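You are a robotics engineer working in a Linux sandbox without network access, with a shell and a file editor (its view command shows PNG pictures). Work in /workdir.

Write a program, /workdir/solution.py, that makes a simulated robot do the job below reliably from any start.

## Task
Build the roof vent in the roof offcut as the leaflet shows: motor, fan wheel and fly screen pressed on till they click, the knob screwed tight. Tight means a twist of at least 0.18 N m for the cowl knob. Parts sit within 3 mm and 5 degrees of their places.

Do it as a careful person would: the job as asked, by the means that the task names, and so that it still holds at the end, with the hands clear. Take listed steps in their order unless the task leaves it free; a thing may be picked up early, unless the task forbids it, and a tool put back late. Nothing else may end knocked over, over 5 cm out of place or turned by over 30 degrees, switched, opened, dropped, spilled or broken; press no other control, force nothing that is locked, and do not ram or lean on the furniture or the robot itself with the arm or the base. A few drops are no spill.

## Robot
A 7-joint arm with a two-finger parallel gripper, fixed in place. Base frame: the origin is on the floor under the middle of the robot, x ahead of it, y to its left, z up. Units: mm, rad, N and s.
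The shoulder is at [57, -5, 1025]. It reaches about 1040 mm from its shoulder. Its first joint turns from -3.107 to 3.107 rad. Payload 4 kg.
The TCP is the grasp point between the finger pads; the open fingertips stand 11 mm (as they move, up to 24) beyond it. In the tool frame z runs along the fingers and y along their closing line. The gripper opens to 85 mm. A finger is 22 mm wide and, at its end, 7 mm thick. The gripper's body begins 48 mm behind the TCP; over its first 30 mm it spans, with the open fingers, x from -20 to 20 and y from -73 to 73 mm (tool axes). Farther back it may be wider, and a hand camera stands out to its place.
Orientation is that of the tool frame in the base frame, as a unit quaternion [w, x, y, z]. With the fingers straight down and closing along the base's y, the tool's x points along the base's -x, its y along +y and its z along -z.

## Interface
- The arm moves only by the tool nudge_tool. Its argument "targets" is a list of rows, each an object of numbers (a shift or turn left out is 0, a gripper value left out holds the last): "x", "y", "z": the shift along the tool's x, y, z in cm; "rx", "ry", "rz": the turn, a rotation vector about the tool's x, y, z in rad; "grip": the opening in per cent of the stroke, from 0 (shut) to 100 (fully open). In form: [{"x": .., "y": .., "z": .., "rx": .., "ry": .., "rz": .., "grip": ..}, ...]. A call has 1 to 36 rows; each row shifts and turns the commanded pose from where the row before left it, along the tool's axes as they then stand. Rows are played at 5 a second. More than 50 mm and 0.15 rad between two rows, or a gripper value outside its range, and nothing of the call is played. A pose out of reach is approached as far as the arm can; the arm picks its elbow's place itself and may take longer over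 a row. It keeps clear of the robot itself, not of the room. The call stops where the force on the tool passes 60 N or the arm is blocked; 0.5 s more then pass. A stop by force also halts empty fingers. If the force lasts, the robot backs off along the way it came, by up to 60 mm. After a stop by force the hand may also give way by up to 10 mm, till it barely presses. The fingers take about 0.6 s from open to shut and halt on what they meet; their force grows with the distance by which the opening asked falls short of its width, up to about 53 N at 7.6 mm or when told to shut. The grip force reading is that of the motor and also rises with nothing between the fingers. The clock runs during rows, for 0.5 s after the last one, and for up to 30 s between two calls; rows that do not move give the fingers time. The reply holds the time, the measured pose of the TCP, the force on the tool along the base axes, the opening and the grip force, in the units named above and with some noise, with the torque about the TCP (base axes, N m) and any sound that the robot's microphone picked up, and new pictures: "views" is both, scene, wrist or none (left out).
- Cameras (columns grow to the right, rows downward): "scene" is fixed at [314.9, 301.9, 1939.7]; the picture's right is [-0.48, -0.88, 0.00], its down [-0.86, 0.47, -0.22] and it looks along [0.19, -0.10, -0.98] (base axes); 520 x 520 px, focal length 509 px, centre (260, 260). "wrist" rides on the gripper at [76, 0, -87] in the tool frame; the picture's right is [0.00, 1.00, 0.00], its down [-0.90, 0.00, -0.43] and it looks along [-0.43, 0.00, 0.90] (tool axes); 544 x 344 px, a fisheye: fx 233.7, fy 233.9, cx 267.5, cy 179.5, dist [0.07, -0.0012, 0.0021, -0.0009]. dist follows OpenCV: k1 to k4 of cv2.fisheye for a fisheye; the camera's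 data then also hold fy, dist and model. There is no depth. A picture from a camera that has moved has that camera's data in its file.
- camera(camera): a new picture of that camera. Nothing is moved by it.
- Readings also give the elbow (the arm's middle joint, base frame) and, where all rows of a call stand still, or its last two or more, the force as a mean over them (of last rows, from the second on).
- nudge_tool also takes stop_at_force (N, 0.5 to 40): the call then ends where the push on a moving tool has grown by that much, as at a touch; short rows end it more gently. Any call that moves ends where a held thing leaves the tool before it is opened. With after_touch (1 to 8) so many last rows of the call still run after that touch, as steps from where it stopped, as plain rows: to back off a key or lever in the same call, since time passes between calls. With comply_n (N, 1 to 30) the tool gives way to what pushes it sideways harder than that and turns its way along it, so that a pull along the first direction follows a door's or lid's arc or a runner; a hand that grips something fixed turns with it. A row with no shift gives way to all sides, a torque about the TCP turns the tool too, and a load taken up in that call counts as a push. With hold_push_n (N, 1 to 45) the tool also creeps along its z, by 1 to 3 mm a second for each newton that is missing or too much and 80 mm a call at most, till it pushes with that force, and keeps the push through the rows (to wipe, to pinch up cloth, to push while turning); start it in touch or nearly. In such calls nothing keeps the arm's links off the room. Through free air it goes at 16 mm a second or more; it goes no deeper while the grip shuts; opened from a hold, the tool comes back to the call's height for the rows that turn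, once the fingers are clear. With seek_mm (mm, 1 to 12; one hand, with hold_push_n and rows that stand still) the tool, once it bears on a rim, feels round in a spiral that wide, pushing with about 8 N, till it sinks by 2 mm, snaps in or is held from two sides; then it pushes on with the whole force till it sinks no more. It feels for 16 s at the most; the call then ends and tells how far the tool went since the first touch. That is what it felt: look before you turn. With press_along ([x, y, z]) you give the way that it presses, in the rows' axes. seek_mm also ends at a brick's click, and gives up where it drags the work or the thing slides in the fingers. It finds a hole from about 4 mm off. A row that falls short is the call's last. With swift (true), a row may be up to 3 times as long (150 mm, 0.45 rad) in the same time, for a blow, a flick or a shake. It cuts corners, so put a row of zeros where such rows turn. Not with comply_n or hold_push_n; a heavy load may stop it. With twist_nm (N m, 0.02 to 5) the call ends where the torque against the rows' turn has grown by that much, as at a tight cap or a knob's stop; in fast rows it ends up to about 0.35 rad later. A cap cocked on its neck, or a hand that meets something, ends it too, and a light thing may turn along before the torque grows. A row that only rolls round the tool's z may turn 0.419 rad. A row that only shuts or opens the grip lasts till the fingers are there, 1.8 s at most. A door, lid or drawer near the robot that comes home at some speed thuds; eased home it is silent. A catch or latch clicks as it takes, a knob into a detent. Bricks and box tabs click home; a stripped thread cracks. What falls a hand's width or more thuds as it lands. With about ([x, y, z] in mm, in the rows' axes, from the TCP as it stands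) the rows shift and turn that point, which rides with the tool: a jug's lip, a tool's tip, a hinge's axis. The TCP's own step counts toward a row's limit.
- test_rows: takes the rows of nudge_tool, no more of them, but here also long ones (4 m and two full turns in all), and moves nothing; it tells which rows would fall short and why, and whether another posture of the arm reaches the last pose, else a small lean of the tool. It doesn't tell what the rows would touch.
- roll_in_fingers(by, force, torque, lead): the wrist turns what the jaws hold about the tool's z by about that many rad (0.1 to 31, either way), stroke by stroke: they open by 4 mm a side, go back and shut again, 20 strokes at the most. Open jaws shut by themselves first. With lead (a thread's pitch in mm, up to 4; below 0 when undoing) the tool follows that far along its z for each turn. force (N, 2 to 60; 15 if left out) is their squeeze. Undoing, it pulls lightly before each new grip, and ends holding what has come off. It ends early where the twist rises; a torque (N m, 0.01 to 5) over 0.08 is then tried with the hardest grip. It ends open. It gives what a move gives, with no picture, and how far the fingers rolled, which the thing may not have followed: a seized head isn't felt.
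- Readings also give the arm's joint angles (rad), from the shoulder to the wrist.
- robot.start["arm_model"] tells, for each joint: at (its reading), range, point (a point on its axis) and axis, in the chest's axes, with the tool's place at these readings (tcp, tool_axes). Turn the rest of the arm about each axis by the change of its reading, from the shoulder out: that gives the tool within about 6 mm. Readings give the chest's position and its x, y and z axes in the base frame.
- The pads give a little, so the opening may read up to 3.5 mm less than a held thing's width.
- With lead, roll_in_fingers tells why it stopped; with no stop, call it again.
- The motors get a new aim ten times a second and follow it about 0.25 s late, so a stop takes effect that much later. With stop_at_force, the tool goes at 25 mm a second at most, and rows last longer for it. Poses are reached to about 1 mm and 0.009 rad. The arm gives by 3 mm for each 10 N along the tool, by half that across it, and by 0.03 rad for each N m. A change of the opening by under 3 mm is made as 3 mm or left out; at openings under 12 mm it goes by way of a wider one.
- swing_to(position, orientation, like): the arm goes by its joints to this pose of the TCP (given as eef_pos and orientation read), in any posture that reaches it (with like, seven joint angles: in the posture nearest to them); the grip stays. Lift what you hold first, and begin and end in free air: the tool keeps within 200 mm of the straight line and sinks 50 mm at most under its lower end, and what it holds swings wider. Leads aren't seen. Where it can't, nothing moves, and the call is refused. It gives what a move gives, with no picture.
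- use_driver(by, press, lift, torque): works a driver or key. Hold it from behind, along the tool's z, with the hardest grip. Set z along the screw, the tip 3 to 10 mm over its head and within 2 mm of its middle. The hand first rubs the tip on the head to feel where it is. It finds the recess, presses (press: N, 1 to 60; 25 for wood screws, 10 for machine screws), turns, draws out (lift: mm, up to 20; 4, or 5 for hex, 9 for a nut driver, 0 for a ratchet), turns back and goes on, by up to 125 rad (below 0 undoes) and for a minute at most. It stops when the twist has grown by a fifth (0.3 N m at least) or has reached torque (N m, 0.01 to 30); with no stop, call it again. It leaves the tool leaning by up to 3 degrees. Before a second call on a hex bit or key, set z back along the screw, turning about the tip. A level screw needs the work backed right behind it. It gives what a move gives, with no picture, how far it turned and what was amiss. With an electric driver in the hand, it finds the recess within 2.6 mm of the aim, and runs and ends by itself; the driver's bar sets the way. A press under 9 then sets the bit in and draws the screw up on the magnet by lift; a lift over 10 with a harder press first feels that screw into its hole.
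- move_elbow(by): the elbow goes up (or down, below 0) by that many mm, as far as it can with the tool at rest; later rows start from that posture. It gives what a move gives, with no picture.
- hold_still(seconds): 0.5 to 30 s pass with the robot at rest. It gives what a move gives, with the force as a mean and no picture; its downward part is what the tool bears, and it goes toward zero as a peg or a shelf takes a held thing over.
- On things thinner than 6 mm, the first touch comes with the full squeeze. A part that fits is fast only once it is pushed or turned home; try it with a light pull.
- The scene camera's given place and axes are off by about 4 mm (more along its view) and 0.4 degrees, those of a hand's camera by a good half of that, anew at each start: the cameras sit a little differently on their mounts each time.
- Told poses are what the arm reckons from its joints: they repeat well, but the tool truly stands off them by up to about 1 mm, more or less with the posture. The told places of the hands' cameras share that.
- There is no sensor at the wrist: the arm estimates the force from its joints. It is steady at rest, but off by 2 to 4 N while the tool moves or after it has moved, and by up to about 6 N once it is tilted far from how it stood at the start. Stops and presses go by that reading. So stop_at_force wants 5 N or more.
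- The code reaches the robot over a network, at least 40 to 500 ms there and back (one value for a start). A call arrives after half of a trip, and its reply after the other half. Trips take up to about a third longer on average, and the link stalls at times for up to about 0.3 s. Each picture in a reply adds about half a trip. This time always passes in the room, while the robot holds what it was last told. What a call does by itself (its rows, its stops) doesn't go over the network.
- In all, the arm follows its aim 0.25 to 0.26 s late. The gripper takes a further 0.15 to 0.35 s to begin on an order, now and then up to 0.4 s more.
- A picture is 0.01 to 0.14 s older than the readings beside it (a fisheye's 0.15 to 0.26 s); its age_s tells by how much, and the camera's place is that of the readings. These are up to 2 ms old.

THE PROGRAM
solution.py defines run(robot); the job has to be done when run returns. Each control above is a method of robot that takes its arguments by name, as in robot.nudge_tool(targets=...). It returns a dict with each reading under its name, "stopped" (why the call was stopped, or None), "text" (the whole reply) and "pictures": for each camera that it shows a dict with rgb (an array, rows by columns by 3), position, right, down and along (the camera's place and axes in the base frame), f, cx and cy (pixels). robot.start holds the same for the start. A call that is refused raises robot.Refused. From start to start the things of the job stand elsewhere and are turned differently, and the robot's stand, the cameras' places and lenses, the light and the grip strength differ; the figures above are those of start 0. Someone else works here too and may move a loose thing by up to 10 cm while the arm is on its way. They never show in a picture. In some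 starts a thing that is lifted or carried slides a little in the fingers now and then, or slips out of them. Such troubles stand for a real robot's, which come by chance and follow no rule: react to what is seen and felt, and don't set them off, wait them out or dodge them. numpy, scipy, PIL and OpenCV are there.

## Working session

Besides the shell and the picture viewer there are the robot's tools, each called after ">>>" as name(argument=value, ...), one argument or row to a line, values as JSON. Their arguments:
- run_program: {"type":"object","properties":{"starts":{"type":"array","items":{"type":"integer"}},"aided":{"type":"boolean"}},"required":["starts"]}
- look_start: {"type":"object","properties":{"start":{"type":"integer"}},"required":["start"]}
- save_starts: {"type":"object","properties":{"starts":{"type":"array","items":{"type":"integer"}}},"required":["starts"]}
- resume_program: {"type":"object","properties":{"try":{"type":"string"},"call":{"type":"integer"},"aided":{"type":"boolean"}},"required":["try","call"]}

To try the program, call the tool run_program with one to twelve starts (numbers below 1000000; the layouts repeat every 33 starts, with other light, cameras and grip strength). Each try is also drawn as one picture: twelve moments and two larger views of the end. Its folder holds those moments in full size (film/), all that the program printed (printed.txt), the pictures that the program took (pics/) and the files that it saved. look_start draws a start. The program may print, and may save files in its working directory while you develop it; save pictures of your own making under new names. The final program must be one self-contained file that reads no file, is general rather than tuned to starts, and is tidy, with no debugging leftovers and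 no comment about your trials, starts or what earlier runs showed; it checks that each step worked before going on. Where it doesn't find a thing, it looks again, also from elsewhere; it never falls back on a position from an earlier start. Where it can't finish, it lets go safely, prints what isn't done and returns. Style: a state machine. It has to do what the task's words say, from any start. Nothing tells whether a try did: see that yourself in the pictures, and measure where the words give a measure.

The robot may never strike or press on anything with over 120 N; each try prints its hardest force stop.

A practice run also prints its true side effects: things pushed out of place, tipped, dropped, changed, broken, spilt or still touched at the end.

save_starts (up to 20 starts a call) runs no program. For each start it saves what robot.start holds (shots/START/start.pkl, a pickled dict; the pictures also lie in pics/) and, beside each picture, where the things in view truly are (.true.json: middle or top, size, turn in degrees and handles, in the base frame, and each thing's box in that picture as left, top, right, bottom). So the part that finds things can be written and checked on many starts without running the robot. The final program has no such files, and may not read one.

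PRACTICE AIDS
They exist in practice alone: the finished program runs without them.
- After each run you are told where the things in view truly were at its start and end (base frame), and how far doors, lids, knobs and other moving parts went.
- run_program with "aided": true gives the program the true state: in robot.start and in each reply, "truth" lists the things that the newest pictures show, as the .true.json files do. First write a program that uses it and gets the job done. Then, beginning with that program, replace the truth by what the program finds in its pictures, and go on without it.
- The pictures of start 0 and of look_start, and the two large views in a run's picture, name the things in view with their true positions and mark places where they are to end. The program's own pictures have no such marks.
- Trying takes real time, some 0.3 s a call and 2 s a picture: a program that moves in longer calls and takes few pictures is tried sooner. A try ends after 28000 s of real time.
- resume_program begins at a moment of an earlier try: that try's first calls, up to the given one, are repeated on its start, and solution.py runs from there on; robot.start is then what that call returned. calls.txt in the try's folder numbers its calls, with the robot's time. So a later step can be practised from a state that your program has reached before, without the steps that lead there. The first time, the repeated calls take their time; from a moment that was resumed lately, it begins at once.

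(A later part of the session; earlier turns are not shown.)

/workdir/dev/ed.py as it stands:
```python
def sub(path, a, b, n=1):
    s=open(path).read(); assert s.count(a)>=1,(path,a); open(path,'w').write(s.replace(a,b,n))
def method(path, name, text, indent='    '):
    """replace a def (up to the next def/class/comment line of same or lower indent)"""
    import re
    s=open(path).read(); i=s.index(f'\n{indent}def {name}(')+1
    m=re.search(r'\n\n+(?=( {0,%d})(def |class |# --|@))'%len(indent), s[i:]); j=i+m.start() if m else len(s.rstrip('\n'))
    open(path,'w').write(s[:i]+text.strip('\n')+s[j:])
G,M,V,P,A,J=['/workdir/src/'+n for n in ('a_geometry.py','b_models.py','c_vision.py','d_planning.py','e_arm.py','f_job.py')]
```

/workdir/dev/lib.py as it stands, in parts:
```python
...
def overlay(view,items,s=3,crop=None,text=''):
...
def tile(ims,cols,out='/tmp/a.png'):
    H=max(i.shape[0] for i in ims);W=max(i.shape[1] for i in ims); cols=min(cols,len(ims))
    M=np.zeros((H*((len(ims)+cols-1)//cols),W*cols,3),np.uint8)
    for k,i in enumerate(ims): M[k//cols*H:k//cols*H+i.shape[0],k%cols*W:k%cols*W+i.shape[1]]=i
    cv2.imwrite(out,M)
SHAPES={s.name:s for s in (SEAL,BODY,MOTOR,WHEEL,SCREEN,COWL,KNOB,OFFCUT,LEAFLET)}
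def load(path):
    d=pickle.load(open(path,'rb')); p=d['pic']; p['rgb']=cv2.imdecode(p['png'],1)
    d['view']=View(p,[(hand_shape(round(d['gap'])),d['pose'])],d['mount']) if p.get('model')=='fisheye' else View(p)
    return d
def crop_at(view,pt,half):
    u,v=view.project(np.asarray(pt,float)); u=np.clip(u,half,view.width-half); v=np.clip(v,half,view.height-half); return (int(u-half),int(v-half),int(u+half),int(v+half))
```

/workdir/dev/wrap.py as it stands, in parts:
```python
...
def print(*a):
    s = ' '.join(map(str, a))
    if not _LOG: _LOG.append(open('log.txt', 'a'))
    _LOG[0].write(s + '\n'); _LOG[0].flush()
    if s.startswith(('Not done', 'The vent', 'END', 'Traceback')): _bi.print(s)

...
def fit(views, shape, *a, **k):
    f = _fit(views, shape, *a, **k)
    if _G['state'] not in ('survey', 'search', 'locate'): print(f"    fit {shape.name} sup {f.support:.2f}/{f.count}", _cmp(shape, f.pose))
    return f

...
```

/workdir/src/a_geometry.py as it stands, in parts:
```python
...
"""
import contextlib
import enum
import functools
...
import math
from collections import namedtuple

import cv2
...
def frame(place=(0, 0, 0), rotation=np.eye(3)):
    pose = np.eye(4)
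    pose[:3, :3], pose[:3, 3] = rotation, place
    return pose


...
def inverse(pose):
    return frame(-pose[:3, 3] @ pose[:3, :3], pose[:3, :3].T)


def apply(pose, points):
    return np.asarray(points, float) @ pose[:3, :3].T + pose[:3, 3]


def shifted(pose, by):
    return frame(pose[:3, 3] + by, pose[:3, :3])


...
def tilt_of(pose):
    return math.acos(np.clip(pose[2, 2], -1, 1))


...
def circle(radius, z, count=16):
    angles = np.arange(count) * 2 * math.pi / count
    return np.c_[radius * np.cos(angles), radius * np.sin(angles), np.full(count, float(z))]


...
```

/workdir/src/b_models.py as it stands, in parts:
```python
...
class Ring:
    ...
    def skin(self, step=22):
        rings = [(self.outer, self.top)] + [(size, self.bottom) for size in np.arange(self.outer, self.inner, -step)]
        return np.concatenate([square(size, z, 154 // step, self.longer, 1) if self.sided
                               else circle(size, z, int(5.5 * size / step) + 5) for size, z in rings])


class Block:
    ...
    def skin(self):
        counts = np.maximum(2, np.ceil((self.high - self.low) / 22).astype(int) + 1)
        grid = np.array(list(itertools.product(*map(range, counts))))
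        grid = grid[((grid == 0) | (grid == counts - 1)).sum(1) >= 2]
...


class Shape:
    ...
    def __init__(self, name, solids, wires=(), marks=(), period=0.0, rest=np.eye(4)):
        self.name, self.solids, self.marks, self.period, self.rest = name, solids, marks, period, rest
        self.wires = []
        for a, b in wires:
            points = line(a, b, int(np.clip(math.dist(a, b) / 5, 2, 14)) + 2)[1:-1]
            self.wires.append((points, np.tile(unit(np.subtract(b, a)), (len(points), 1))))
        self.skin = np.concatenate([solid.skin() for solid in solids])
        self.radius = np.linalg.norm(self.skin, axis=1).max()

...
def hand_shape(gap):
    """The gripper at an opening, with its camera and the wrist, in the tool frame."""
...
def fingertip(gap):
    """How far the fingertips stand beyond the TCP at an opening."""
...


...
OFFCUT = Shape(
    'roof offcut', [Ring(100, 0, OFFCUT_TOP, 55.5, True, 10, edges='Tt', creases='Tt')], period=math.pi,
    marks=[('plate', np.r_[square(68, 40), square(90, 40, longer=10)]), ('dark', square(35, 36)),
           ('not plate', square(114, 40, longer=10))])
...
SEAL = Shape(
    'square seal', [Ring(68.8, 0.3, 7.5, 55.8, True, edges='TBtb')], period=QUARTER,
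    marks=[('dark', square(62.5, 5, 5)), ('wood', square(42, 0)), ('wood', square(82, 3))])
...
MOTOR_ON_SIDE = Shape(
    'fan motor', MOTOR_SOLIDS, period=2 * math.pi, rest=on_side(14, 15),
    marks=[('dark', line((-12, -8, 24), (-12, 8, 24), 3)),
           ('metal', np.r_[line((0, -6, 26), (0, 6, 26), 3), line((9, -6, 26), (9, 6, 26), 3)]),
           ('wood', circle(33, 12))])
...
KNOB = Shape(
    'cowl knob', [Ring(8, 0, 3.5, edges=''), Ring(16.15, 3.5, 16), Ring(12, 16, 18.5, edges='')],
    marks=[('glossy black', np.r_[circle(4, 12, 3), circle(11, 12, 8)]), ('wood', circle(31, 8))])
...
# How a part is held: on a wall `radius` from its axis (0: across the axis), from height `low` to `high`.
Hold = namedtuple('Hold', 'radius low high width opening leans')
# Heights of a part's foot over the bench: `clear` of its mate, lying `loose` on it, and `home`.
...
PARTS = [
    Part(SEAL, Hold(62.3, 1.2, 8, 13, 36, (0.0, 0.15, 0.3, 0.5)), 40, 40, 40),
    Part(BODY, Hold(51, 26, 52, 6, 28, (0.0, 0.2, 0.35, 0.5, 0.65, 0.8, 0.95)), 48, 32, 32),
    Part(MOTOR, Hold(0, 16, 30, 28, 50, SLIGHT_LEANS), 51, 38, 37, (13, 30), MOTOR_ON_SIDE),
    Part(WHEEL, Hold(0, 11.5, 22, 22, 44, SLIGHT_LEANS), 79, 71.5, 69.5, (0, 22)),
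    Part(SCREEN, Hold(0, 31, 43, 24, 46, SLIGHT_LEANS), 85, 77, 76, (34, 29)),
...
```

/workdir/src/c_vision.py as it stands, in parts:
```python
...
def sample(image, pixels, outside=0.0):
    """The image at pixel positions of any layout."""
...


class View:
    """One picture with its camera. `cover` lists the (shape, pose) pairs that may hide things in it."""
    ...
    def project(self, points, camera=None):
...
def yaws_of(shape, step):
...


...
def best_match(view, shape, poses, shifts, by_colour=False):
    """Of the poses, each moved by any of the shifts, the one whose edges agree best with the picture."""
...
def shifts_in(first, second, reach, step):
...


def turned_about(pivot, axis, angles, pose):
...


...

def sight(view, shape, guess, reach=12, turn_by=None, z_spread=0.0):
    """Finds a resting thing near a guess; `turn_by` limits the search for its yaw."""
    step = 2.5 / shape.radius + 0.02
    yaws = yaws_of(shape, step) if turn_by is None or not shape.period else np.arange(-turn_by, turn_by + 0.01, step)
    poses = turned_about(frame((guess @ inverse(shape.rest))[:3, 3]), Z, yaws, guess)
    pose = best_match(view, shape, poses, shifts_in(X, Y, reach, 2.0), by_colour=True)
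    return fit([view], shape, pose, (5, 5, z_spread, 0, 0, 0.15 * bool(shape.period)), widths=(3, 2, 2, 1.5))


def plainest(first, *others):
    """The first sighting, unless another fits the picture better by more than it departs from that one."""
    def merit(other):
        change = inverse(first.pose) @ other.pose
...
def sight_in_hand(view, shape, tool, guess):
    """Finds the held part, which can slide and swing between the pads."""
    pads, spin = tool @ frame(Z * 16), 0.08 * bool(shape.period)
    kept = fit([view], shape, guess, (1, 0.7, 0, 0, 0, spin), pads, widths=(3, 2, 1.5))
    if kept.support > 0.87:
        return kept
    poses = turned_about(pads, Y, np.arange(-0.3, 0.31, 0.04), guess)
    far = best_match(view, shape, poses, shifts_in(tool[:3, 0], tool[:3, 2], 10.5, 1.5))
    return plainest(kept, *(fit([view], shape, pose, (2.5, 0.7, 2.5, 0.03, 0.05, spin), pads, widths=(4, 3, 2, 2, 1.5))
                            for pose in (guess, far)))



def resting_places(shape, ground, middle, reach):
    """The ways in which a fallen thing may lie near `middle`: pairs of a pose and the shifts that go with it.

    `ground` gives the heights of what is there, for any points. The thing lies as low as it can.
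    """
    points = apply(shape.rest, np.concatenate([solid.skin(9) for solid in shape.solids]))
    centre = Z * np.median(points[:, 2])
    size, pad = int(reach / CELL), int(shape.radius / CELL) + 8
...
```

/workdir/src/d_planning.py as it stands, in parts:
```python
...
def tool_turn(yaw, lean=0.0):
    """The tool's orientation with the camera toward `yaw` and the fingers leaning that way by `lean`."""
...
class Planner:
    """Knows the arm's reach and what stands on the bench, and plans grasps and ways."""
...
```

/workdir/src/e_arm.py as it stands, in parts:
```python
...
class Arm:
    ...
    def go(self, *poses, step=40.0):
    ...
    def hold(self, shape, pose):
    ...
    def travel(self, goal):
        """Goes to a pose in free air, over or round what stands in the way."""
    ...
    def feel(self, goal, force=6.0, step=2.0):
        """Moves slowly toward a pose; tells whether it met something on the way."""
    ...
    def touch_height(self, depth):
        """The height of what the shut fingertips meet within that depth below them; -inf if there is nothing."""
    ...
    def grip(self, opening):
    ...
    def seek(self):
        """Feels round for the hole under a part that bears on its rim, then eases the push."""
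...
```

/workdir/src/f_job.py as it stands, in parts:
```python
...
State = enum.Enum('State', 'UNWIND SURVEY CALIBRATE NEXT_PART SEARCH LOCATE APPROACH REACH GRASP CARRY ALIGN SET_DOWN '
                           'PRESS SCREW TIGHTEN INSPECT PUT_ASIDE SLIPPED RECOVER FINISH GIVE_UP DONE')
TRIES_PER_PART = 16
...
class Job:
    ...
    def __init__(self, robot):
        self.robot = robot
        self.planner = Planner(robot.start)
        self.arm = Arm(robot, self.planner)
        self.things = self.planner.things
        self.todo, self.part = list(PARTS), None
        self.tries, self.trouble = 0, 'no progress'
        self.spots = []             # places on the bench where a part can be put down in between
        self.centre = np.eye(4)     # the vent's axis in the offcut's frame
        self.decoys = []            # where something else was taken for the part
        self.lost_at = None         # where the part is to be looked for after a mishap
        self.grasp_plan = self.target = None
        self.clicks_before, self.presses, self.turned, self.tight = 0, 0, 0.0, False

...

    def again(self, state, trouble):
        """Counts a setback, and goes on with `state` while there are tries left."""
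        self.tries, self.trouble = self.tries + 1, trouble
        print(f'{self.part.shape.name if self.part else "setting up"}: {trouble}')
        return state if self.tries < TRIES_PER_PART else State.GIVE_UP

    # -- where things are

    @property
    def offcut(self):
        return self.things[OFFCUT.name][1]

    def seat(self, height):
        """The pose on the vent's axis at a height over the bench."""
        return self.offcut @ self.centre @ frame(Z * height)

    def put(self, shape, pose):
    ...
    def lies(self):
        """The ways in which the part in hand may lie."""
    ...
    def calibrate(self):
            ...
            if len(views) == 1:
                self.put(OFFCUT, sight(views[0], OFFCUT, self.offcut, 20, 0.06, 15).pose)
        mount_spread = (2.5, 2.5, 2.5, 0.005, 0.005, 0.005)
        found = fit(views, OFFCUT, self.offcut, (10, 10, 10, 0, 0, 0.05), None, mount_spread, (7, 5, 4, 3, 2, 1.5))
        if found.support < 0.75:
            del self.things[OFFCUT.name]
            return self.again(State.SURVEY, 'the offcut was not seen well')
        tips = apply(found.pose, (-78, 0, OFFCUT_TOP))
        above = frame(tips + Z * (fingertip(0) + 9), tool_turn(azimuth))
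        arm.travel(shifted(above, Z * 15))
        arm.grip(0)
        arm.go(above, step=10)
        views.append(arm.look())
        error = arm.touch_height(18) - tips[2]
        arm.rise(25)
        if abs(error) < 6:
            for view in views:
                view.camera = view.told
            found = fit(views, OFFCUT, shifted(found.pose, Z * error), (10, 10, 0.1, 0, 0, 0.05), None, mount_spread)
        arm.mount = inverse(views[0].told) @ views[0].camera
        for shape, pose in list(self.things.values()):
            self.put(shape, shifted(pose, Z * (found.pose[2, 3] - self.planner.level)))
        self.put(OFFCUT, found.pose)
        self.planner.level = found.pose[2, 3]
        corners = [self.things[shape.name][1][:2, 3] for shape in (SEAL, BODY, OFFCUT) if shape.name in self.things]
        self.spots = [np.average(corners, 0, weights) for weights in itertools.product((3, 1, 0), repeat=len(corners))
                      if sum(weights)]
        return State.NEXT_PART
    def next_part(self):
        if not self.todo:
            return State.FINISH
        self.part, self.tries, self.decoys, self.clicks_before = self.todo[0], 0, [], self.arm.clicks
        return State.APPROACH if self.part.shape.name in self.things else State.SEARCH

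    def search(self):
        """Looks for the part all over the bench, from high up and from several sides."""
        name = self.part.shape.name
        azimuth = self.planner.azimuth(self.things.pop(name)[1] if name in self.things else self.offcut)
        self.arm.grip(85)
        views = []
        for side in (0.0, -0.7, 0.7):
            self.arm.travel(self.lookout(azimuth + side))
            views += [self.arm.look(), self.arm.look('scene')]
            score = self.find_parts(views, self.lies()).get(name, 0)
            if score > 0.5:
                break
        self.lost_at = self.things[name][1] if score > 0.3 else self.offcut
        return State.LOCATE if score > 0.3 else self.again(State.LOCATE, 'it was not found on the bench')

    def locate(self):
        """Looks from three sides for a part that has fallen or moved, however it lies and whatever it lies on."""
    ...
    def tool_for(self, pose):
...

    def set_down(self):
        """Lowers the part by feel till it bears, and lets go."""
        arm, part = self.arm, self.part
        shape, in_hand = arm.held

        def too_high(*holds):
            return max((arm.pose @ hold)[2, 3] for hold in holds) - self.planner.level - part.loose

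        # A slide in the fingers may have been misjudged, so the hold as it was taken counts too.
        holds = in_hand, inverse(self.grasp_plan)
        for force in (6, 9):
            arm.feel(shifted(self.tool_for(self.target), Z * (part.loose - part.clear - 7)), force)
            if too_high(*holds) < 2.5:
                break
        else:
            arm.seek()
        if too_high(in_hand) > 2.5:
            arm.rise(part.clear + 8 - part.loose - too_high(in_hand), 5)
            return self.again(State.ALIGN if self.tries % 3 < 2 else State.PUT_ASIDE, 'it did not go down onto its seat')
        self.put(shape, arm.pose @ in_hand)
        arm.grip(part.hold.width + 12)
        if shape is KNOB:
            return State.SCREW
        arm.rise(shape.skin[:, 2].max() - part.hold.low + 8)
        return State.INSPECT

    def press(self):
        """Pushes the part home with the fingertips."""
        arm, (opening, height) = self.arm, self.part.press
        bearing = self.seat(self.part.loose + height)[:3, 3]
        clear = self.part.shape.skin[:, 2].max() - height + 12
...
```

View /tmp/a.png

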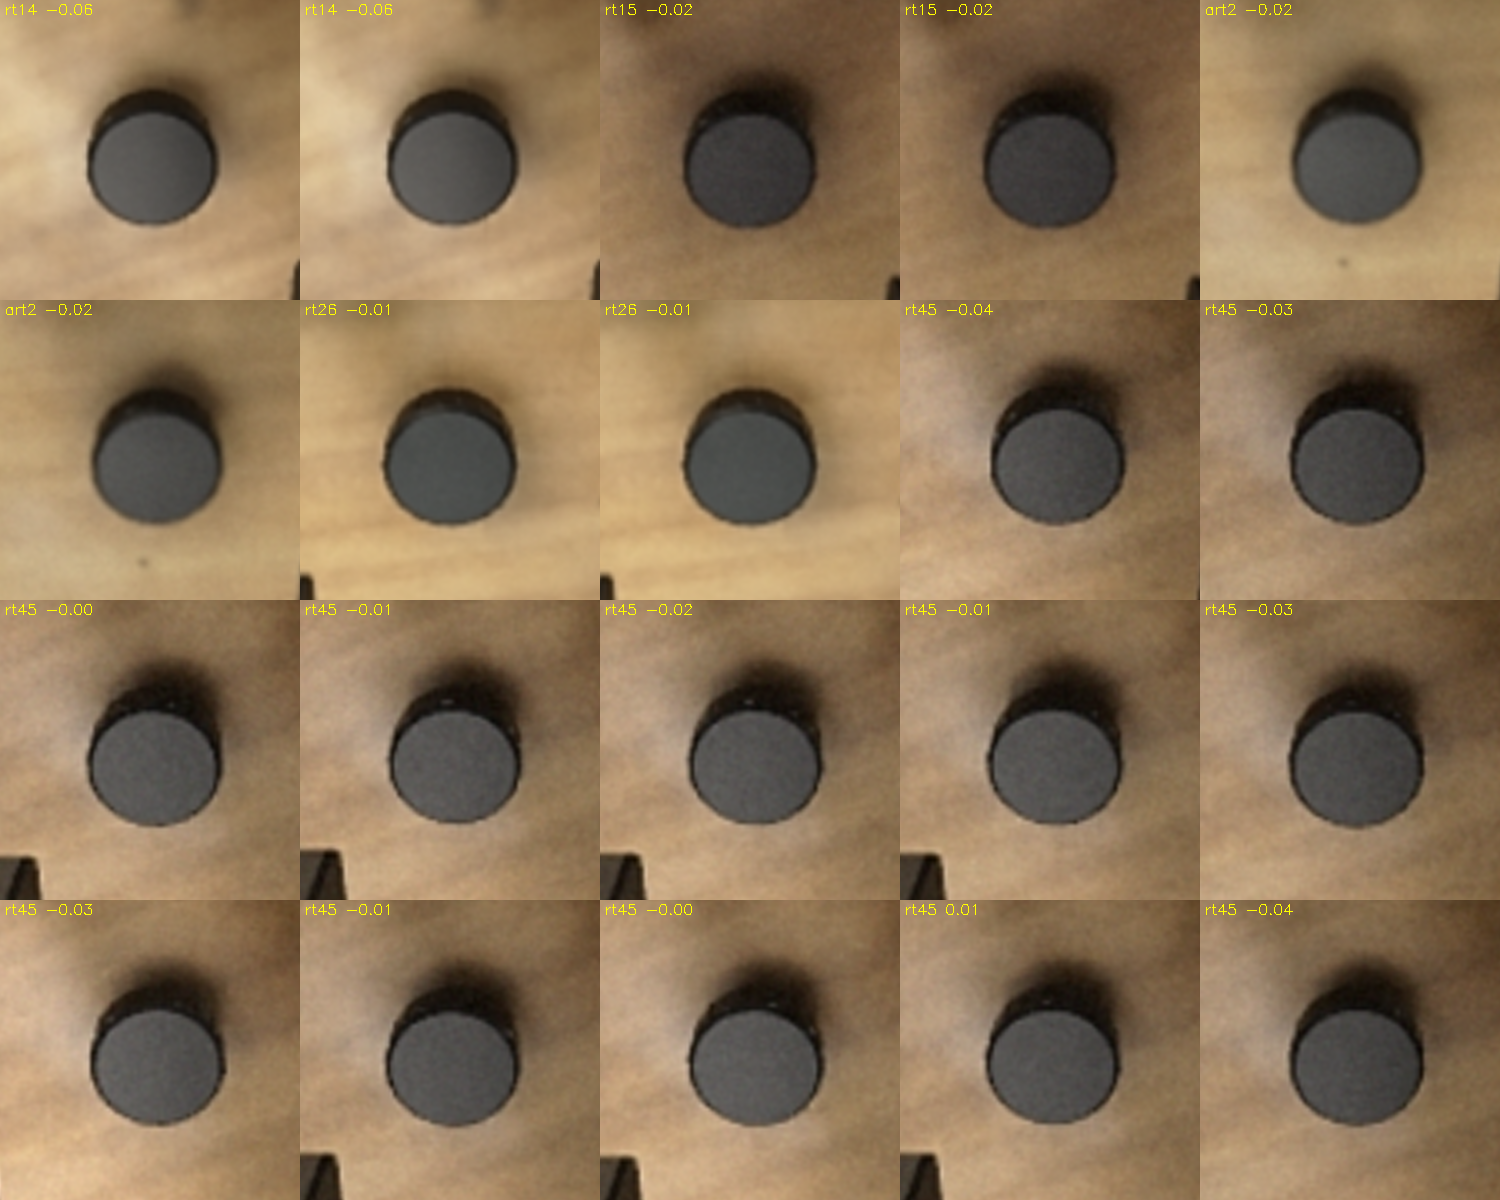

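```bash
cd /workdir; cat > dev/cases.py <<'E'
"""cases.py RUNPREFIX... : collects LOCATE cases into dev/cases.pkl (self-contained)"""
exec(open('/workdir/dev/lib.py').read())
import re,os
cases=pickle.load(open('dev/cases.pkl','rb')) if os.path.exists('dev/cases.pkl') else []
have={c['id'] for c in cases}
for pre in sys.argv[1:]:
  for f in sorted(glob.glob(f'runs/{pre}*/log.txt')):
    run=f.split('/')[1]; pics=[]; st=''; seen={}
    for l in list(open(f))+['== end']:
        if l.startswith('== '):
            if st=='locate' and len(pics)>=3:
                ds=[pickle.load(open(f'runs/{run}/{p}.pkl','rb')) for p in pics]
                k=ds[0]['part']; t=next((d['truth'][k] for d in ds if k in d['truth']),None)
                key=(k,tuple(np.round(np.array(t['centre'])/4))) if t else (k,None)
                near=t and math.dist(t['centre'][:2],ds[0]['lost_at'][:2,3])<110
                key=key+(bool(near),); seen[key]=seen.get(key,0)+1
                cid=f'{run[:3]}_{run[9:]}:{pics[0][1:]}'
                if seen[key]<=2 and cid not in have: cases.append(dict(id=cid,ds=ds,truth=t,near=bool(near),part=k))
            st=l.split()[1]; pics=[]
        m=re.search(r'picture (v\d+) wrist',l)
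        if m: pics.append(m[1])
pickle.dump(cases,open('dev/cases.pkl','wb')); print(len(cases),sum(c['near'] for c in cases))
E
python3 dev/cases.py 024
cat >> dev/lib.py <<'E'
def case_setup(c):
    views=[]
    for d in c['ds']:
        p=dict(d['pic']); p['rgb']=cv2.imdecode(p['png'],1); views.append(View(p,[(hand_shape(round(d['gap'])),d['pose'])],d['mount']))
    d=c['ds'][0]; pl=Planner(pickle.load(open('/workdir/shots/0/start.pkl','rb'))); pl.level=d['level']
    pl.things={k:(MOTOR_ON_SIDE if k=='fan motor' and tilt_of(p)>1 else SHAPES[k],p) for k,p in d['things'].items() if k!=c['part']}
    for v in views: v.cover+=pl.things.values()
    part=next(p for p in PARTS if p.shape.name==c['part'])
    return views,pl,part,d['lost_at']
def centre_of(shape,pose): return apply(pose,Z*shape.skin[:,2].max()/2)
E
cat > /tmp/t2.py <<'E'
exec(open('/workdir/dev/lib.py').read())
cases=pickle.load(open('dev/cases.pkl','rb')); out={}
for c in cases[int(sys.argv[1])::2]:
    views,pl,part,lost=case_setup(c); res=[]
    for k,shape in enumerate((part.shape,part.on_side,part.flipped)):
        if shape:
            for sc,f in locate(views,shape,resting_places(shape,pl.ground,lost[:3,3],115)): res.append((sc,k,f))
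    res.sort(key=lambda r:-r[0]); t=c['truth']
    out[c['id']]=[(sc,k,tuple(f)) for sc,k,f in res]
    ok=[r for r in res if t and math.dist(centre_of(part.shape,r[2].pose),t['centre'])<4]
    bad=[r for r in res if not t or math.dist(centre_of(part.shape,r[2].pose),t['centre'])>12]
    fmt=lambda r:f"{r[0]:.2f} sup {r[2].support:.2f}/{r[2].count} tilt {math.degrees(tilt_of(r[2].pose)):.0f}"
    print(c['id'],c['part'],'near' if c['near'] else 'far',t and (t['centre'],t['tilt']),'| true',ok and fmt(ok[0]),'| false',bad and fmt(bad[0]),flush=True)
pickle.dump(out,open(f'/tmp/loc{sys.argv[1]}.pkl','wb'))
E
export OMP_NUM_THREADS=1 OPENBLAS_NUM_THREADS=1; time (python3 /tmp/t2.py 0 > /tmp/o0 & python3 /tmp/t2.py 1 > /tmp/o1; wait); sort -k2,3 /tmp/o0 /tmp/o1
```

```text
64 52
Still running in the background as job /tmp/bash_jobs.1000/b1b2bc596b17 (pid 6095).
```

```bash
cat /tmp/bash_jobs.1000/b1b2bc596b17/stdout /tmp/bash_jobs.1000/b1b2bc596b17/stderr
```

```text
64 52
024_112:100 cowl knob far ([492.0, -219.0, 866.0], 90) | true [] | false 0.40 sup 0.53/198 tilt 79
024_112:105 cowl knob near ([492.0, -219.0, 866.0], 90) | true 0.75 sup 0.76/194 tilt 93 | false 0.21 sup 0.29/167 tilt 177
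024_114:179 cowl knob near ([750.0, -144.0, 859.0], 180) | true 0.97 sup 1.00/144 tilt 1 | false 0.38 sup 0.52/110 tilt 31
024_114:188 cowl knob far ([844.0, 158.0, 866.0], 90) | true [] | false 0.57 sup 0.68/113 tilt 93
024_114:192 cowl knob near ([844.0, 158.0, 866.0], 90) | true 0.57 sup 0.70/163 tilt 108 | false 0.65 sup 0.70/110 tilt 90
024_114:196 cowl knob near ([844.0, 158.0, 866.0], 90) | true [] | false 0.59 sup 0.62/109 tilt 88
024_119:094 cowl knob far ([708.0, 602.0, 866.0], 90) | true [] | false 0.31 sup 0.53/157 tilt 53
024_119:099 cowl knob near ([708.0, 602.0, 866.0], 90) | true 0.71 sup 0.71/199 tilt 92 | false []
024_119:103 cowl knob near ([708.0, 602.0, 866.0], 90) | true 0.72 sup 0.73/187 tilt 89 | false 0.45 sup 0.49/141 tilt 5
024_123:078 cowl knob far ([616.0, -12.0, 859.0], 180) | true [] | false 0.66 sup 0.78/131 tilt 76
024_123:082 cowl knob far ([616.0, -12.0, 859.0], 180) | true [] | false 0.48 sup 0.59/164 tilt 100
024_123:095 cowl knob near ([641.0, 242.0, 977.0], 169) | true 0.94 sup 0.95/144 tilt 8 | false []
024_123:104 cowl knob far ([653.0, 408.0, 859.0], 180) | true [] | false 0.52 sup 0.63/97 tilt 88
024_123:108 cowl knob far ([653.0, 408.0, 859.0], 180) | true [] | false 0.47 sup 0.57/101 tilt 28
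024_112:026 fan motor near ([429.0, 159.0, 864.0], 90) | true 0.85 sup 0.86/191 tilt 91 | false 0.30 sup 0.37/235 tilt 46
024_112:048 fan motor near ([459.0, 373.0, 871.0], 0) | true 0.73 sup 0.83/198 tilt 5 | false 0.40 sup 0.54/216 tilt 32
024_114:075 fan motor far ([549.0, 141.0, 864.0], 90) | true [] | false 0.47 sup 0.56/212 tilt 38
024_114:081 fan motor far ([549.0, 141.0, 864.0], 90) | true [] | false 0.46 sup 0.54/237 tilt 44
024_114:110 fan motor near ([549.0, 141.0, 864.0], 90) | true 0.87 sup 0.87/234 tilt 91 | false 0.30 sup 0.38/241 tilt 44
024_114:122 fan motor near ([540.0, 162.0, 864.0], 90) | true 0.89 sup 0.90/207 tilt 93 | false 0.22 sup 0.30/257 tilt 34
024_117:049 fan motor near ([672.0, 147.0, 913.0], 61) | true 0.64 sup 0.78/256 tilt 57 | false 0.35 sup 0.43/183 tilt 77
024_117:053 fan motor near ([672.0, 147.0, 913.0], 61) | true 0.44 sup 0.53/249 tilt 46 | false 0.32 sup 0.42/161 tilt 96
024_119:039 fan motor near ([597.0, 312.0, 871.0], 0) | true 0.69 sup 0.69/261 tilt 4 | false 0.42 sup 0.54/165 tilt 132
024_120:043 fan motor near ([673.0, 184.0, 914.0], 43) | true [] | false 0.42 sup 0.52/184 tilt 90
024_120:047 fan motor near ([673.0, 184.0, 914.0], 43) | true [] | false 0.43 sup 0.56/217 tilt 37
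024_120:079 fan motor far ([673.0, 184.0, 914.0], 43) | true [] | false 0.43 sup 0.51/192 tilt 96
024_112:063 fan wheel near ([553.0, 240.0, 936.0], 12) | true 0.98 sup 0.98/287 tilt 12 | false []
024_123:039 fan wheel near ([520.0, -3.0, 868.0], 13) | true 0.97 sup 0.97/269 tilt 12 | false []
024_114:150 fly screen near ([618.0, 15.0, 906.0], 24) | true 0.79 sup 0.91/244 tilt 23 | false []
024_119:062 fly screen near ([567.0, 92.0, 949.0], 29) | true [] | false 0.26 sup 0.34/244 tilt 20
024_119:071 fly screen near ([567.0, 92.0, 949.0], 29) | true 0.63 sup 0.88/216 tilt 27 | false 0.26 sup 0.34/200 tilt 23
024_123:055 fly screen near ([532.0, 387.0, 886.0], 0) | true 0.97 sup 0.98/246 tilt 1 | false 0.25 sup 0.32/246 tilt 16
024_112:013 square seal near ([565.0, 250.0, 894.0], 0) | true 0.50 sup 0.94/332 tilt 0 | false 0.28 sup 0.61/242 tilt 1
024_114:016 square seal near ([717.0, 151.0, 894.0], 0) | true [] | false 0.32 sup 0.59/330 tilt 0
024_114:025 square seal near ([717.0, 151.0, 894.0], 0) | true [] | false 0.32 sup 0.59/329 tilt 0
024_115:011 square seal near ([487.0, 395.0, 854.0], 0) | true [] | false []
024_115:017 square seal near ([486.0, 396.0, 854.0], 0) | true 0.32 sup 0.33/336 tilt 5 | false []
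024_115:035 square seal near ([485.0, 396.0, 854.0], 0) | true 0.30 sup 0.32/336 tilt 1 | false []
024_115:041 square seal near ([485.0, 396.0, 854.0], 0) | true 0.27 sup 0.29/336 tilt 1 | false []
024_115:053 square seal near ([482.0, 398.0, 854.0], 0) | true 0.37 sup 0.38/336 tilt 1 | false []
024_115:059 square seal near ([482.0, 398.0, 854.0], 0) | true 0.34 sup 0.35/336 tilt 3 | false []
024_115:089 square seal near ([476.0, 400.0, 854.0], 0) | true 0.29 sup 0.32/336 tilt 3 | false []
024_117:018 square seal near ([648.0, 193.0, 894.0], 0) | true 0.55 sup 0.88/319 tilt 0 | false 0.28 sup 0.46/307 tilt 6
024_119:012 square seal near ([580.0, 227.0, 894.0], 0) | true 0.49 sup 0.93/283 tilt 0 | false 0.29 sup 0.52/244 tilt 7
024_120:016 square seal near ([666.0, 148.0, 894.0], 0) | true 0.45 sup 0.93/335 tilt 0 | false 0.32 sup 0.63/264 tilt 1
024_113:019 vent body near ([696.0, 163.0, 921.0], 5) | true 0.59 sup 0.92/504 tilt 5 | false []
024_113:030 vent body near ([702.0, 304.0, 876.0], 0) | true 0.88 sup 0.93/635 tilt 0 | false []
024_113:043 vent body near ([702.0, 304.0, 876.0], 0) | true 0.91 sup 0.95/637 tilt 0 | false []
024_113:056 vent body near ([701.0, 305.0, 876.0], 0) | true 0.91 sup 0.95/637 tilt 0 | false []
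024_116:020 vent body near ([566.0, 299.0, 908.0], 0) | true [] | false 0.16 sup 0.29/602 tilt 6
024_116:029 vent body near ([566.0, 299.0, 908.0], 0) | true 0.22 sup 0.89/614 tilt 0 | false 0.15 sup 0.28/594 tilt 5
024_118:019 vent body near ([564.0, 101.0, 908.0], 0) | true [] | false 0.20 sup 0.32/590 tilt 3
024_118:028 vent body near ([564.0, 101.0, 908.0], 0) | true [] | false 0.23 sup 0.35/588 tilt 4
024_121:020 vent body near ([615.0, 200.0, 908.0], 0) | true [] | false 0.23 sup 0.35/584 tilt 8
024_121:029 vent body near ([615.0, 200.0, 908.0], 0) | true [] | false 0.21 sup 0.34/585 tilt 8
024_122:020 vent body near ([661.0, 292.0, 887.0], 9) | true 0.56 sup 0.84/579 tilt 9 | false []
024_122:028 vent body near ([610.0, 324.0, 892.0], 17) | true [] | false 0.25 sup 0.32/633 tilt 1
024_122:037 vent body near ([610.0, 324.0, 892.0], 17) | true [] | false 0.21 sup 0.32/616 tilt 3
024_122:046 vent body far ([610.0, 324.0, 892.0], 17) | true [] | false 0.13 sup 0.19/578 tilt 7
024_122:055 vent body far ([610.0, 324.0, 892.0], 17) | true [] | false 0.10 sup 0.17/605 tilt 3
024_112:086 vent cowl near ([566.0, 102.0, 897.0], 21) | true 0.76 sup 0.98/217 tilt 21 | false []
024_114:165 vent cowl near ([741.0, -37.0, 890.0], 15) | true 0.86 sup 1.00/222 tilt 15 | false 0.30 sup 0.37/213 tilt 10
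024_119:087 vent cowl near ([615.0, 150.0, 967.0], 0) | true 0.73 sup 0.97/198 tilt 0 | false 0.34 sup 0.44/222 tilt 13
024_123:071 vent cowl near ([615.0, 200.0, 967.0], 0) | true 0.75 sup 0.99/194 tilt 0 | false 0.36 sup 0.48/222 tilt 11

real	14m7.953s
user	26m47.878s
sys	0m31.755s
```

```bash
cd /workdir; cat > dev/locshow.py <<'E'
"""locshow.py half id[@rank] ... : crops of the three views round a stored candidate"""
exec(open('/workdir/dev/lib.py').read())
cases={c['id']:c for c in pickle.load(open('dev/cases.pkl','rb'))}; res={}
for i in (0,1): res.update(pickle.load(open(f'/tmp/loc{i}.pkl','rb')))
ims=[]; h=int(sys.argv[1])
for a in sys.argv[2:]:
    i,_,r=a.partition('@'); c=cases[i]; views,pl,part,lost=case_setup(c)
    if r=='t': items=[]; at=c['truth']['centre']
    else:
        sc,k,f=res[i][int(r or 0)]; shape=(part.shape,part.on_side,part.flipped)[k]; items=[(shape,f[0])]; at=centre_of(shape,f[0])
    for v in views: ims.append(overlay(v,items,130/h,crop_at(v,at,h),text=a[4:]))
tile(ims,6)
E
python3 dev/locshow.py 65 024_114:192 024_114:192@t 024_123:078 024_123:104 024_114:075 024_120:043@t 024_117:049 024_119:062@t
```

```text
(no output)
```

View /tmp/a.png

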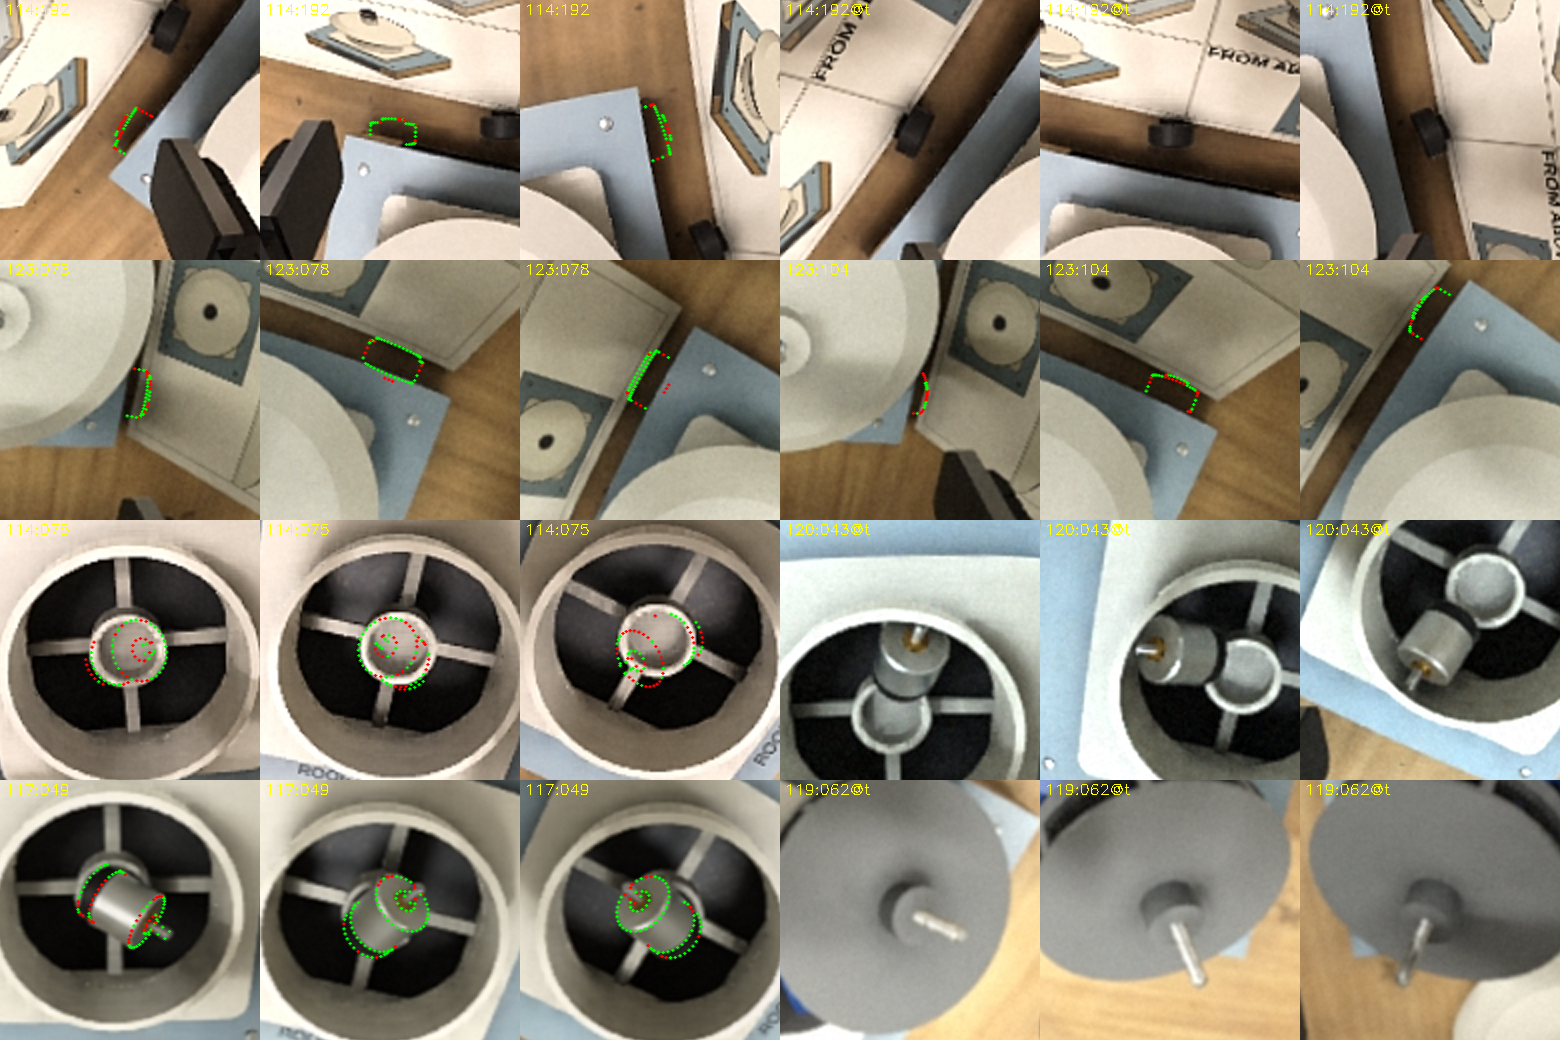

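```bash
cd /workdir; cat > /tmp/e.py <<'E'
exec(open('/workdir/dev/ed.py').read())
# sight: search along the line of sight too
method(V,'sight','''
def sight(view, shape, guess, reach=12, turn_by=None, z_spread=0.0):
    """Finds a resting thing near a guess; `turn_by` limits the search for its yaw."""
    step = 2.5 / shape.radius + 0.02
    yaws = yaws_of(shape, step) if turn_by is None or not shape.period else np.arange(-turn_by, turn_by + 0.01, step)
    poses = turned_about(frame((guess @ inverse(shape.rest))[:3, 3]), Z, yaws, guess)
    ray = view.eye - guess[:3, 3]
    shifts = np.concatenate([shifts_in(X, Y, reach, 2.0) + ray * rise / ray[2]
                             for rise in np.linspace(-z_spread, z_spread, 9 if z_spread else 1)])
    pose = best_match(view, shape, poses, shifts, by_colour=True)
    return fit([view], shape, pose, (5, 5, z_spread, 0, 0, 0.15 * bool(shape.period)), widths=(3, 2, 2, 1.5))
''','')
sub(V,'''                            for pose in (guess, far)))



''','''                            for pose in (guess, far)))


def shows_bore(view, pose):
    """Whether the knob that stands at `pose` has its dark bore on top."""
    top, light = apply(pose, Z * 9.25) + Z * 9.25, np.log(view.image.mean(2) + 8)
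    return max(np.percentile(sample(light, view.project(top + shift + circle(5.5, 0))), 25)
               - sample(light, view.project(top + shift + circle(1.2, 0))).mean() for shift in shifts_in(X, Y, 2, 1)) > 0.3


''')
sub(J,'''        above = frame(tips + Z * (fingertip(0) + 9), tool_turn(azimuth))
        arm.travel(shifted(above, Z * 15))''','''        above = frame(tips + Z * (fingertip(0) + 15), tool_turn(azimuth))
        arm.travel(shifted(above, Z * 12))''')
sub(J,'''        error = arm.touch_height(18) - tips[2]
        arm.rise(25)
        if abs(error) < 6:
            for view in views:
                view.camera = view.told
            found = fit(views, OFFCUT, shifted(found.pose, Z * error), (10, 10, 0.1, 0, 0, 0.05), None, mount_spread)
''','''        error = arm.touch_height(34) - tips[2]
        arm.rise(30)
        if abs(error) > 12:
            return self.again(State.CALIBRATE, 'the offcut was not felt where it was seen')
        for view in views:
            view.camera = view.told @ inverse(views[-1].told) @ shifted(views[-1].camera, Z * error)
        found = fit(views, OFFCUT, shifted(found.pose, Z * error), (10, 10, 0.1, 0, 0, 0.05), None, mount_spread)
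''')
E
python3 /tmp/e.py; ls dev shots | head -80; cat dev/t9.py | head -30
```

```text
dev:
base.py
build.sh
cases.pkl
cases.py
ed.py
ex1.py
ex2.py
ex3.py
ex4.py
ex5.py
ex6.py
ex7.py
ex8.py
ex9.py
geo.py
inject.py
lib.py
locshow.py
log.sh
mont.py
resume.py
show.py
sum.sh
t1.py
t2.py
t3.py
t4.py
t5.py
t6.py
t7.py
t8.py
t9.py
t_close.py
t_scene.py
t_scene2.py
wrap.py
zoom.py
zt.py

shots:
0
1
10
11
12
13
14
15
16
17
18
19
2
20
21
22
23
24
25
26
27
28
29
3
30
31
32
33
34
35
36
37
38
39
4
40
41
42
43
"""set-down statistics: last align error relative to the offcut, seeks"""
import re,sys,glob,numpy as np,collections
R=collections.defaultdict(list)
for f in sorted(glob.glob(f'/workdir/runs/{sys.argv[1]}*/log.txt')):
    blocks=re.split(r'\n(?=== )',open(f).read())
    for a,b in zip(blocks,blocks[1:]):
        if b.startswith('== set_down'):
            name=' '.join(b.split()[2:4])
            zs=re.findall(r"stop_at_force.*? p\[([^]]*)\]",b)
            R[name].append(f.split('start')[1][:-8]+('S' if 'seek_mm' in b else '')+('2' if len(zs)>1 else '')+':'+str(a.count('picture v')))
for k,v in R.items(): print(k,' '.join(v))
```

```bash
cd /workdir; cat > /tmp/e.py <<'E'
exec(open('/workdir/dev/ed.py').read())
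sub(J,'''        for view in views:
            view.camera = view.told @ inverse(views[-1].told) @ shifted(views[-1].camera, Z * error)
''','''        mount = inverse(views[0].told) @ shifted(views[0].camera, Z * error)
        for view in views:
            view.camera = view.told @ mount
''')
sub(M,"(0.0, 0.15, 0.3, 0.5)), 40, 40, 40),","(0.0, 0.15, 0.3, 0.5)), 46, 40, 40),")
method(J,'set_down','''
    def set_down(self):
        """Lowers the part by feel till it bears, and lets go."""
        arm, part = self.arm, self.part
        shape, in_hand = arm.held
        below = shifted(self.tool_for(self.target), Z * (part.loose - part.clear - 7))

        def too_high(*holds):
            return max((arm.pose @ hold)[2, 3] for hold in holds) - self.planner.level - part.loose

        if shape is SEAL:       # it has no rim to catch on
            arm.feel(shifted(below, -Z * 5))
        else:
            # A slide in the fingers may have been misjudged, so the hold as it was taken counts too.
            for force in (6, 9):
                arm.feel(below, force)
                if too_high(in_hand, inverse(self.grasp_plan)) < 2.5:
                    break
            else:
                arm.seek()
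            if too_high(in_hand) > 2.5:
                arm.rise(part.clear + 8 - part.loose - too_high(in_hand), 5)
                return self.again(State.ALIGN if self.setbacks % 3 < 2 else State.PUT_ASIDE, 'it did not go onto its seat')
        self.put(shape, arm.pose @ in_hand)
        arm.grip(part.hold.width + 12)
        if shape is KNOB:
            return State.SCREW
        arm.rise(shape.skin[:, 2].max() - part.hold.low + 8)
        return State.INSPECT
''')
# setbacks are counted for each part
sub(J,"self.tries, self.trouble = 0, 'no progress'","self.tries, self.trouble = collections.Counter(), 'no progress'")
method(J,'again','''
    def again(self, state, trouble):
        """Counts a setback, and goes on with `state` while there are tries left."""
        self.tries[self.name] += 1
        self.trouble = trouble
        print(f'{self.name}: {trouble}')
        return state if self.setbacks < TRIES_PER_PART else State.GIVE_UP

    @property
    def name(self):
        return self.part.shape.name if self.part else 'setting up'

    @property
    def setbacks(self):
        return self.tries[self.name]
''')
sub(G,"import contextlib\n","import collections\nimport contextlib\n")
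sub(G,"from collections import namedtuple\n","")
for p in (M,V): 
    s=open(p).read(); open(p,'w').write(s.replace("= namedtuple(","= collections.namedtuple("))
s=open(J).read(); open(J,'w').write(s.replace("self.part.shape.name if self.part else 'setting up'","@@@").replace("self.part.shape.name","self.name").replace("@@@","self.part.shape.name if self.part else 'setting up'"))
sub(J,"self.part, self.tries, self.decoys, self.clicks_before = self.todo[0], 0, [], self.arm.clicks","self.part, self.decoys, self.clicks_before = self.todo[0], [], self.arm.clicks")
sub(J,'''        name = self.name
        azimuth = self.planner.azimuth(self.things.pop(name)[1] if name in self.things else self.offcut)''','''        azimuth = self.planner.azimuth(self.things.pop(self.name)[1] if self.name in self.things else self.offcut)''')
sub(J,"self.lies()).get(name, 0)","self.lies()).get(self.name, 0)")
sub(J,"self.lost_at = self.things[name][1] if","self.lost_at = self.things[self.name][1] if")
# open the fingers a little before rising from a press
E
python3 /tmp/e.py; grep -n "press fly screen" -A22 runs/024_start123/log.txt | sed -n 1,24p | cut -c1-170
```

```text
499:== press fly screen t499 call 243
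500-      [244] t501 nudge 1 g34  p[616.2, 201.1, 1056.9] F[0.6, 1.7, -2.0] gap 34.3 q[0.2, 0.7, -0.3, 0.8, 0.2, 1.7, -0.1]  ['mean force: [0.67, 1.69, -2.02]']
501-      [245] t504 nudge 11  p[614.7, 201.3, 985.5] F[0.1, 1.6, -1.7] gap 34.3 q[0.2, 0.7, -0.3, 1.0, 0.2, 1.4, -0.1]  ['mean force: [0.21, 1.35, -1.99]']
502-      [246] t507 nudge 8 {'stop_at_force': 6.0} p[615.3, 201.6, 978.9] F[-1.2, 3.0, -0.6] gap 34.3 q[0.2, 0.8, -0.3, 1.0, 0.2, 1.4, -0.1] stopped in row 7: the force 
503-      [247] t508 nudge 1  p[615.4, 201.7, 978.8] F[-1.4, 2.8, 2.5] gap 34.3 q[0.2, 0.7, -0.3, 1.0, 0.2, 1.4, -0.1]  
504-      [248] t509 nudge 1  p[615.5, 201.8, 978.7] F[-1.9, 3.4, 6.3] gap 34.3 q[0.2, 0.7, -0.3, 1.0, 0.2, 1.4, -0.1]  
505-      [249] t510 nudge 1  p[615.4, 201.8, 978.5] F[-1.6, 3.1, 9.9] gap 34.3 q[0.2, 0.7, -0.3, 1.0, 0.2, 1.4, -0.1]  
506-      [250] t511 nudge 1  p[615.4, 202.0, 978.4] F[-2.4, 2.6, 13.8] gap 34.7 q[0.2, 0.7, -0.3, 1.0, 0.2, 1.4, -0.1]  
507-      [251] t512 nudge 1  p[615.3, 201.9, 978.1] F[-2.4, 3.3, 17.9] gap 34.7 q[0.2, 0.7, -0.3, 1.0, 0.2, 1.4, -0.1]  
508-      [252] t514 nudge 1  p[615.4, 202.0, 977.9] F[-3.2, 2.8, 22.1] gap 34.7 q[0.2, 0.7, -0.3, 1.0, 0.2, 1.4, -0.1]  
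509-      [253] t515 nudge 1  p[615.2, 202.0, 977.7] F[-2.4, 2.7, 24.4] gap 34.7 q[0.2, 0.7, -0.3, 1.0, 0.2, 1.4, -0.1]  
510-      [254] t516 nudge 1  p[615.1, 201.7, 977.3] F[-2.3, 1.2, 28.0] gap 33.5 q[0.2, 0.7, -0.3, 1.0, 0.2, 1.4, -0.1]  ['heard: snap']
511-      [255] t518 nudge 5  p[615.2, 201.8, 978.8] F[-0.4, 1.7, -2.1] gap 32.0 q[0.2, 0.8, -0.3, 1.0, 0.2, 1.4, -0.1] stopped in row 5: the held thing left the tool; th
512-      [256] t521 nudge 7  p[615.5, 201.7, 1033.4] F[-0.8, 1.4, -3.3] gap 35.1 q[0.2, 0.7, -0.3, 0.8, 0.2, 1.6, -0.1]  ['mean force: [-0.78, 1.52, -3.34]']
513-    cpu 0.1
514-== inspect fly screen t521 call 256
515-      [257] t522 nudge 1 g60  p[615.5, 201.7, 1033.3] F[-0.8, 1.4, -3.3] gap 60.1 q[0.2, 0.7, -0.3, 0.8, 0.2, 1.6, -0.1]  ['mean force: [-0.83, 1.41, -3.31]']
516-      [258] t524 nudge 6  p[615.1, 201.1, 1056.8] F[0.5, 1.0, -2.4] gap 60.1 q[0.3, 0.7, -0.3, 0.8, 0.2, 1.7, -0.1]  ['mean force: [0.39, 0.95, -2.52]']
517-      [259] picture v065 wrist
518-    fit roof offcut sup 1.00/48 c[615.4 200.6 869.8] yaw 0.1 tilt 0.0 | true [615.0, 200.0, 870.0] yaw -90.0 tilt 0 err [ 0.4  0.6 -0.2]
519-    fit fly screen sup 0.76/82 c[616.1 201.2 961.8] yaw -22.3 tilt 0.0 | true [616.0, 201.0, 962.0] yaw 13.0 tilt 0 err [ 0.1  0.2 -0.2]
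520-    fit fly screen sup 0.91/82 c[617.6 200.9 960.7] yaw -22.3 tilt 2.6 | true [616.0, 201.0, 962.0] yaw 13.0 tilt 0 err [ 1.6 -0.1 -1.3]
521-    cpu 0.4
```

```bash
cd /workdir; cat > /tmp/t3.py <<'E'
exec(open('/workdir/dev/lib.py').read())
import cProfile,pstats
cases={c['id']:c for c in pickle.load(open('dev/cases.pkl','rb'))}
def go():
  for i in ('024_122:028','024_114:192'):
    views,pl,part,lost=case_setup(cases[i])
    for shape in (part.shape,part.on_side):
        if shape:
            t=time.time(); P=list(resting_places(shape,pl.ground,lost[:3,3],115)); t1=time.time()
            r=list(locate(views,shape,P)); print(i,len(P),sum(len(p[1]) for p in P),t1-t,time.time()-t1)
cProfile.run('go()','/tmp/prof'); pstats.Stats('/tmp/prof').sort_stats('cumtime').print_stats(14)
E
OMP_NUM_THREADS=1 python3 /tmp/t3.py | cut -c1-150 | grep -v '^$'
```

```text
024_122:028 349 130300 5.048851251602173 13.804244041442871
024_114:192 106 16686 0.6660113334655762 3.3815183639526367
024_114:192 3375 1813145 3.7585091590881348 25.363731384277344
Mon Dec 28 23:51:22 2026    /tmp/prof
         6222209 function calls in 52.109 seconds
   Ordered by: cumulative time
   List reduced from 256 to 14 due to restriction <14>
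   ncalls  tottime  percall  cumtime  percall filename:lineno(function)
        1    0.000    0.000   52.109   52.109 {built-in method builtins.exec}
        1    0.005    0.005   52.109   52.109 <string>:1(<module>)
        1    0.011    0.011   52.104   52.104 /tmp/t3.py:4(go)
       27    0.328    0.012   42.537    1.575 /workdir/src/c_vision.py:306(locate)
     3974    2.819    0.001   23.916    0.006 /workdir/src/c_vision.py:308(colours)
     9840    4.391    0.000   16.059    0.002 /workdir/src/b_models.py:90(holds)
      792    0.041    0.000   15.874    0.020 /workdir/src/c_vision.py:103(edges)
    39363    8.868    0.000   15.446    0.000 /workdir/src/c_vision.py:32(project)
      792    0.316    0.000   14.599    0.018 /workdir/src/c_vision.py:49(shows)
       24    0.064    0.003   10.389    0.433 /workdir/src/c_vision.py:198(fit)
     3833    6.269    0.002    9.471    0.002 /workdir/src/c_vision.py:281(resting_places)
      123    0.003    0.000    7.581    0.062 {built-in method builtins.sum}
      120    0.002    0.000    7.579    0.063 /workdir/src/c_vision.py:318(edges)
      480    0.002    0.000    7.575    0.016 /workdir/src/c_vision.py:319(<genexpr>)
```

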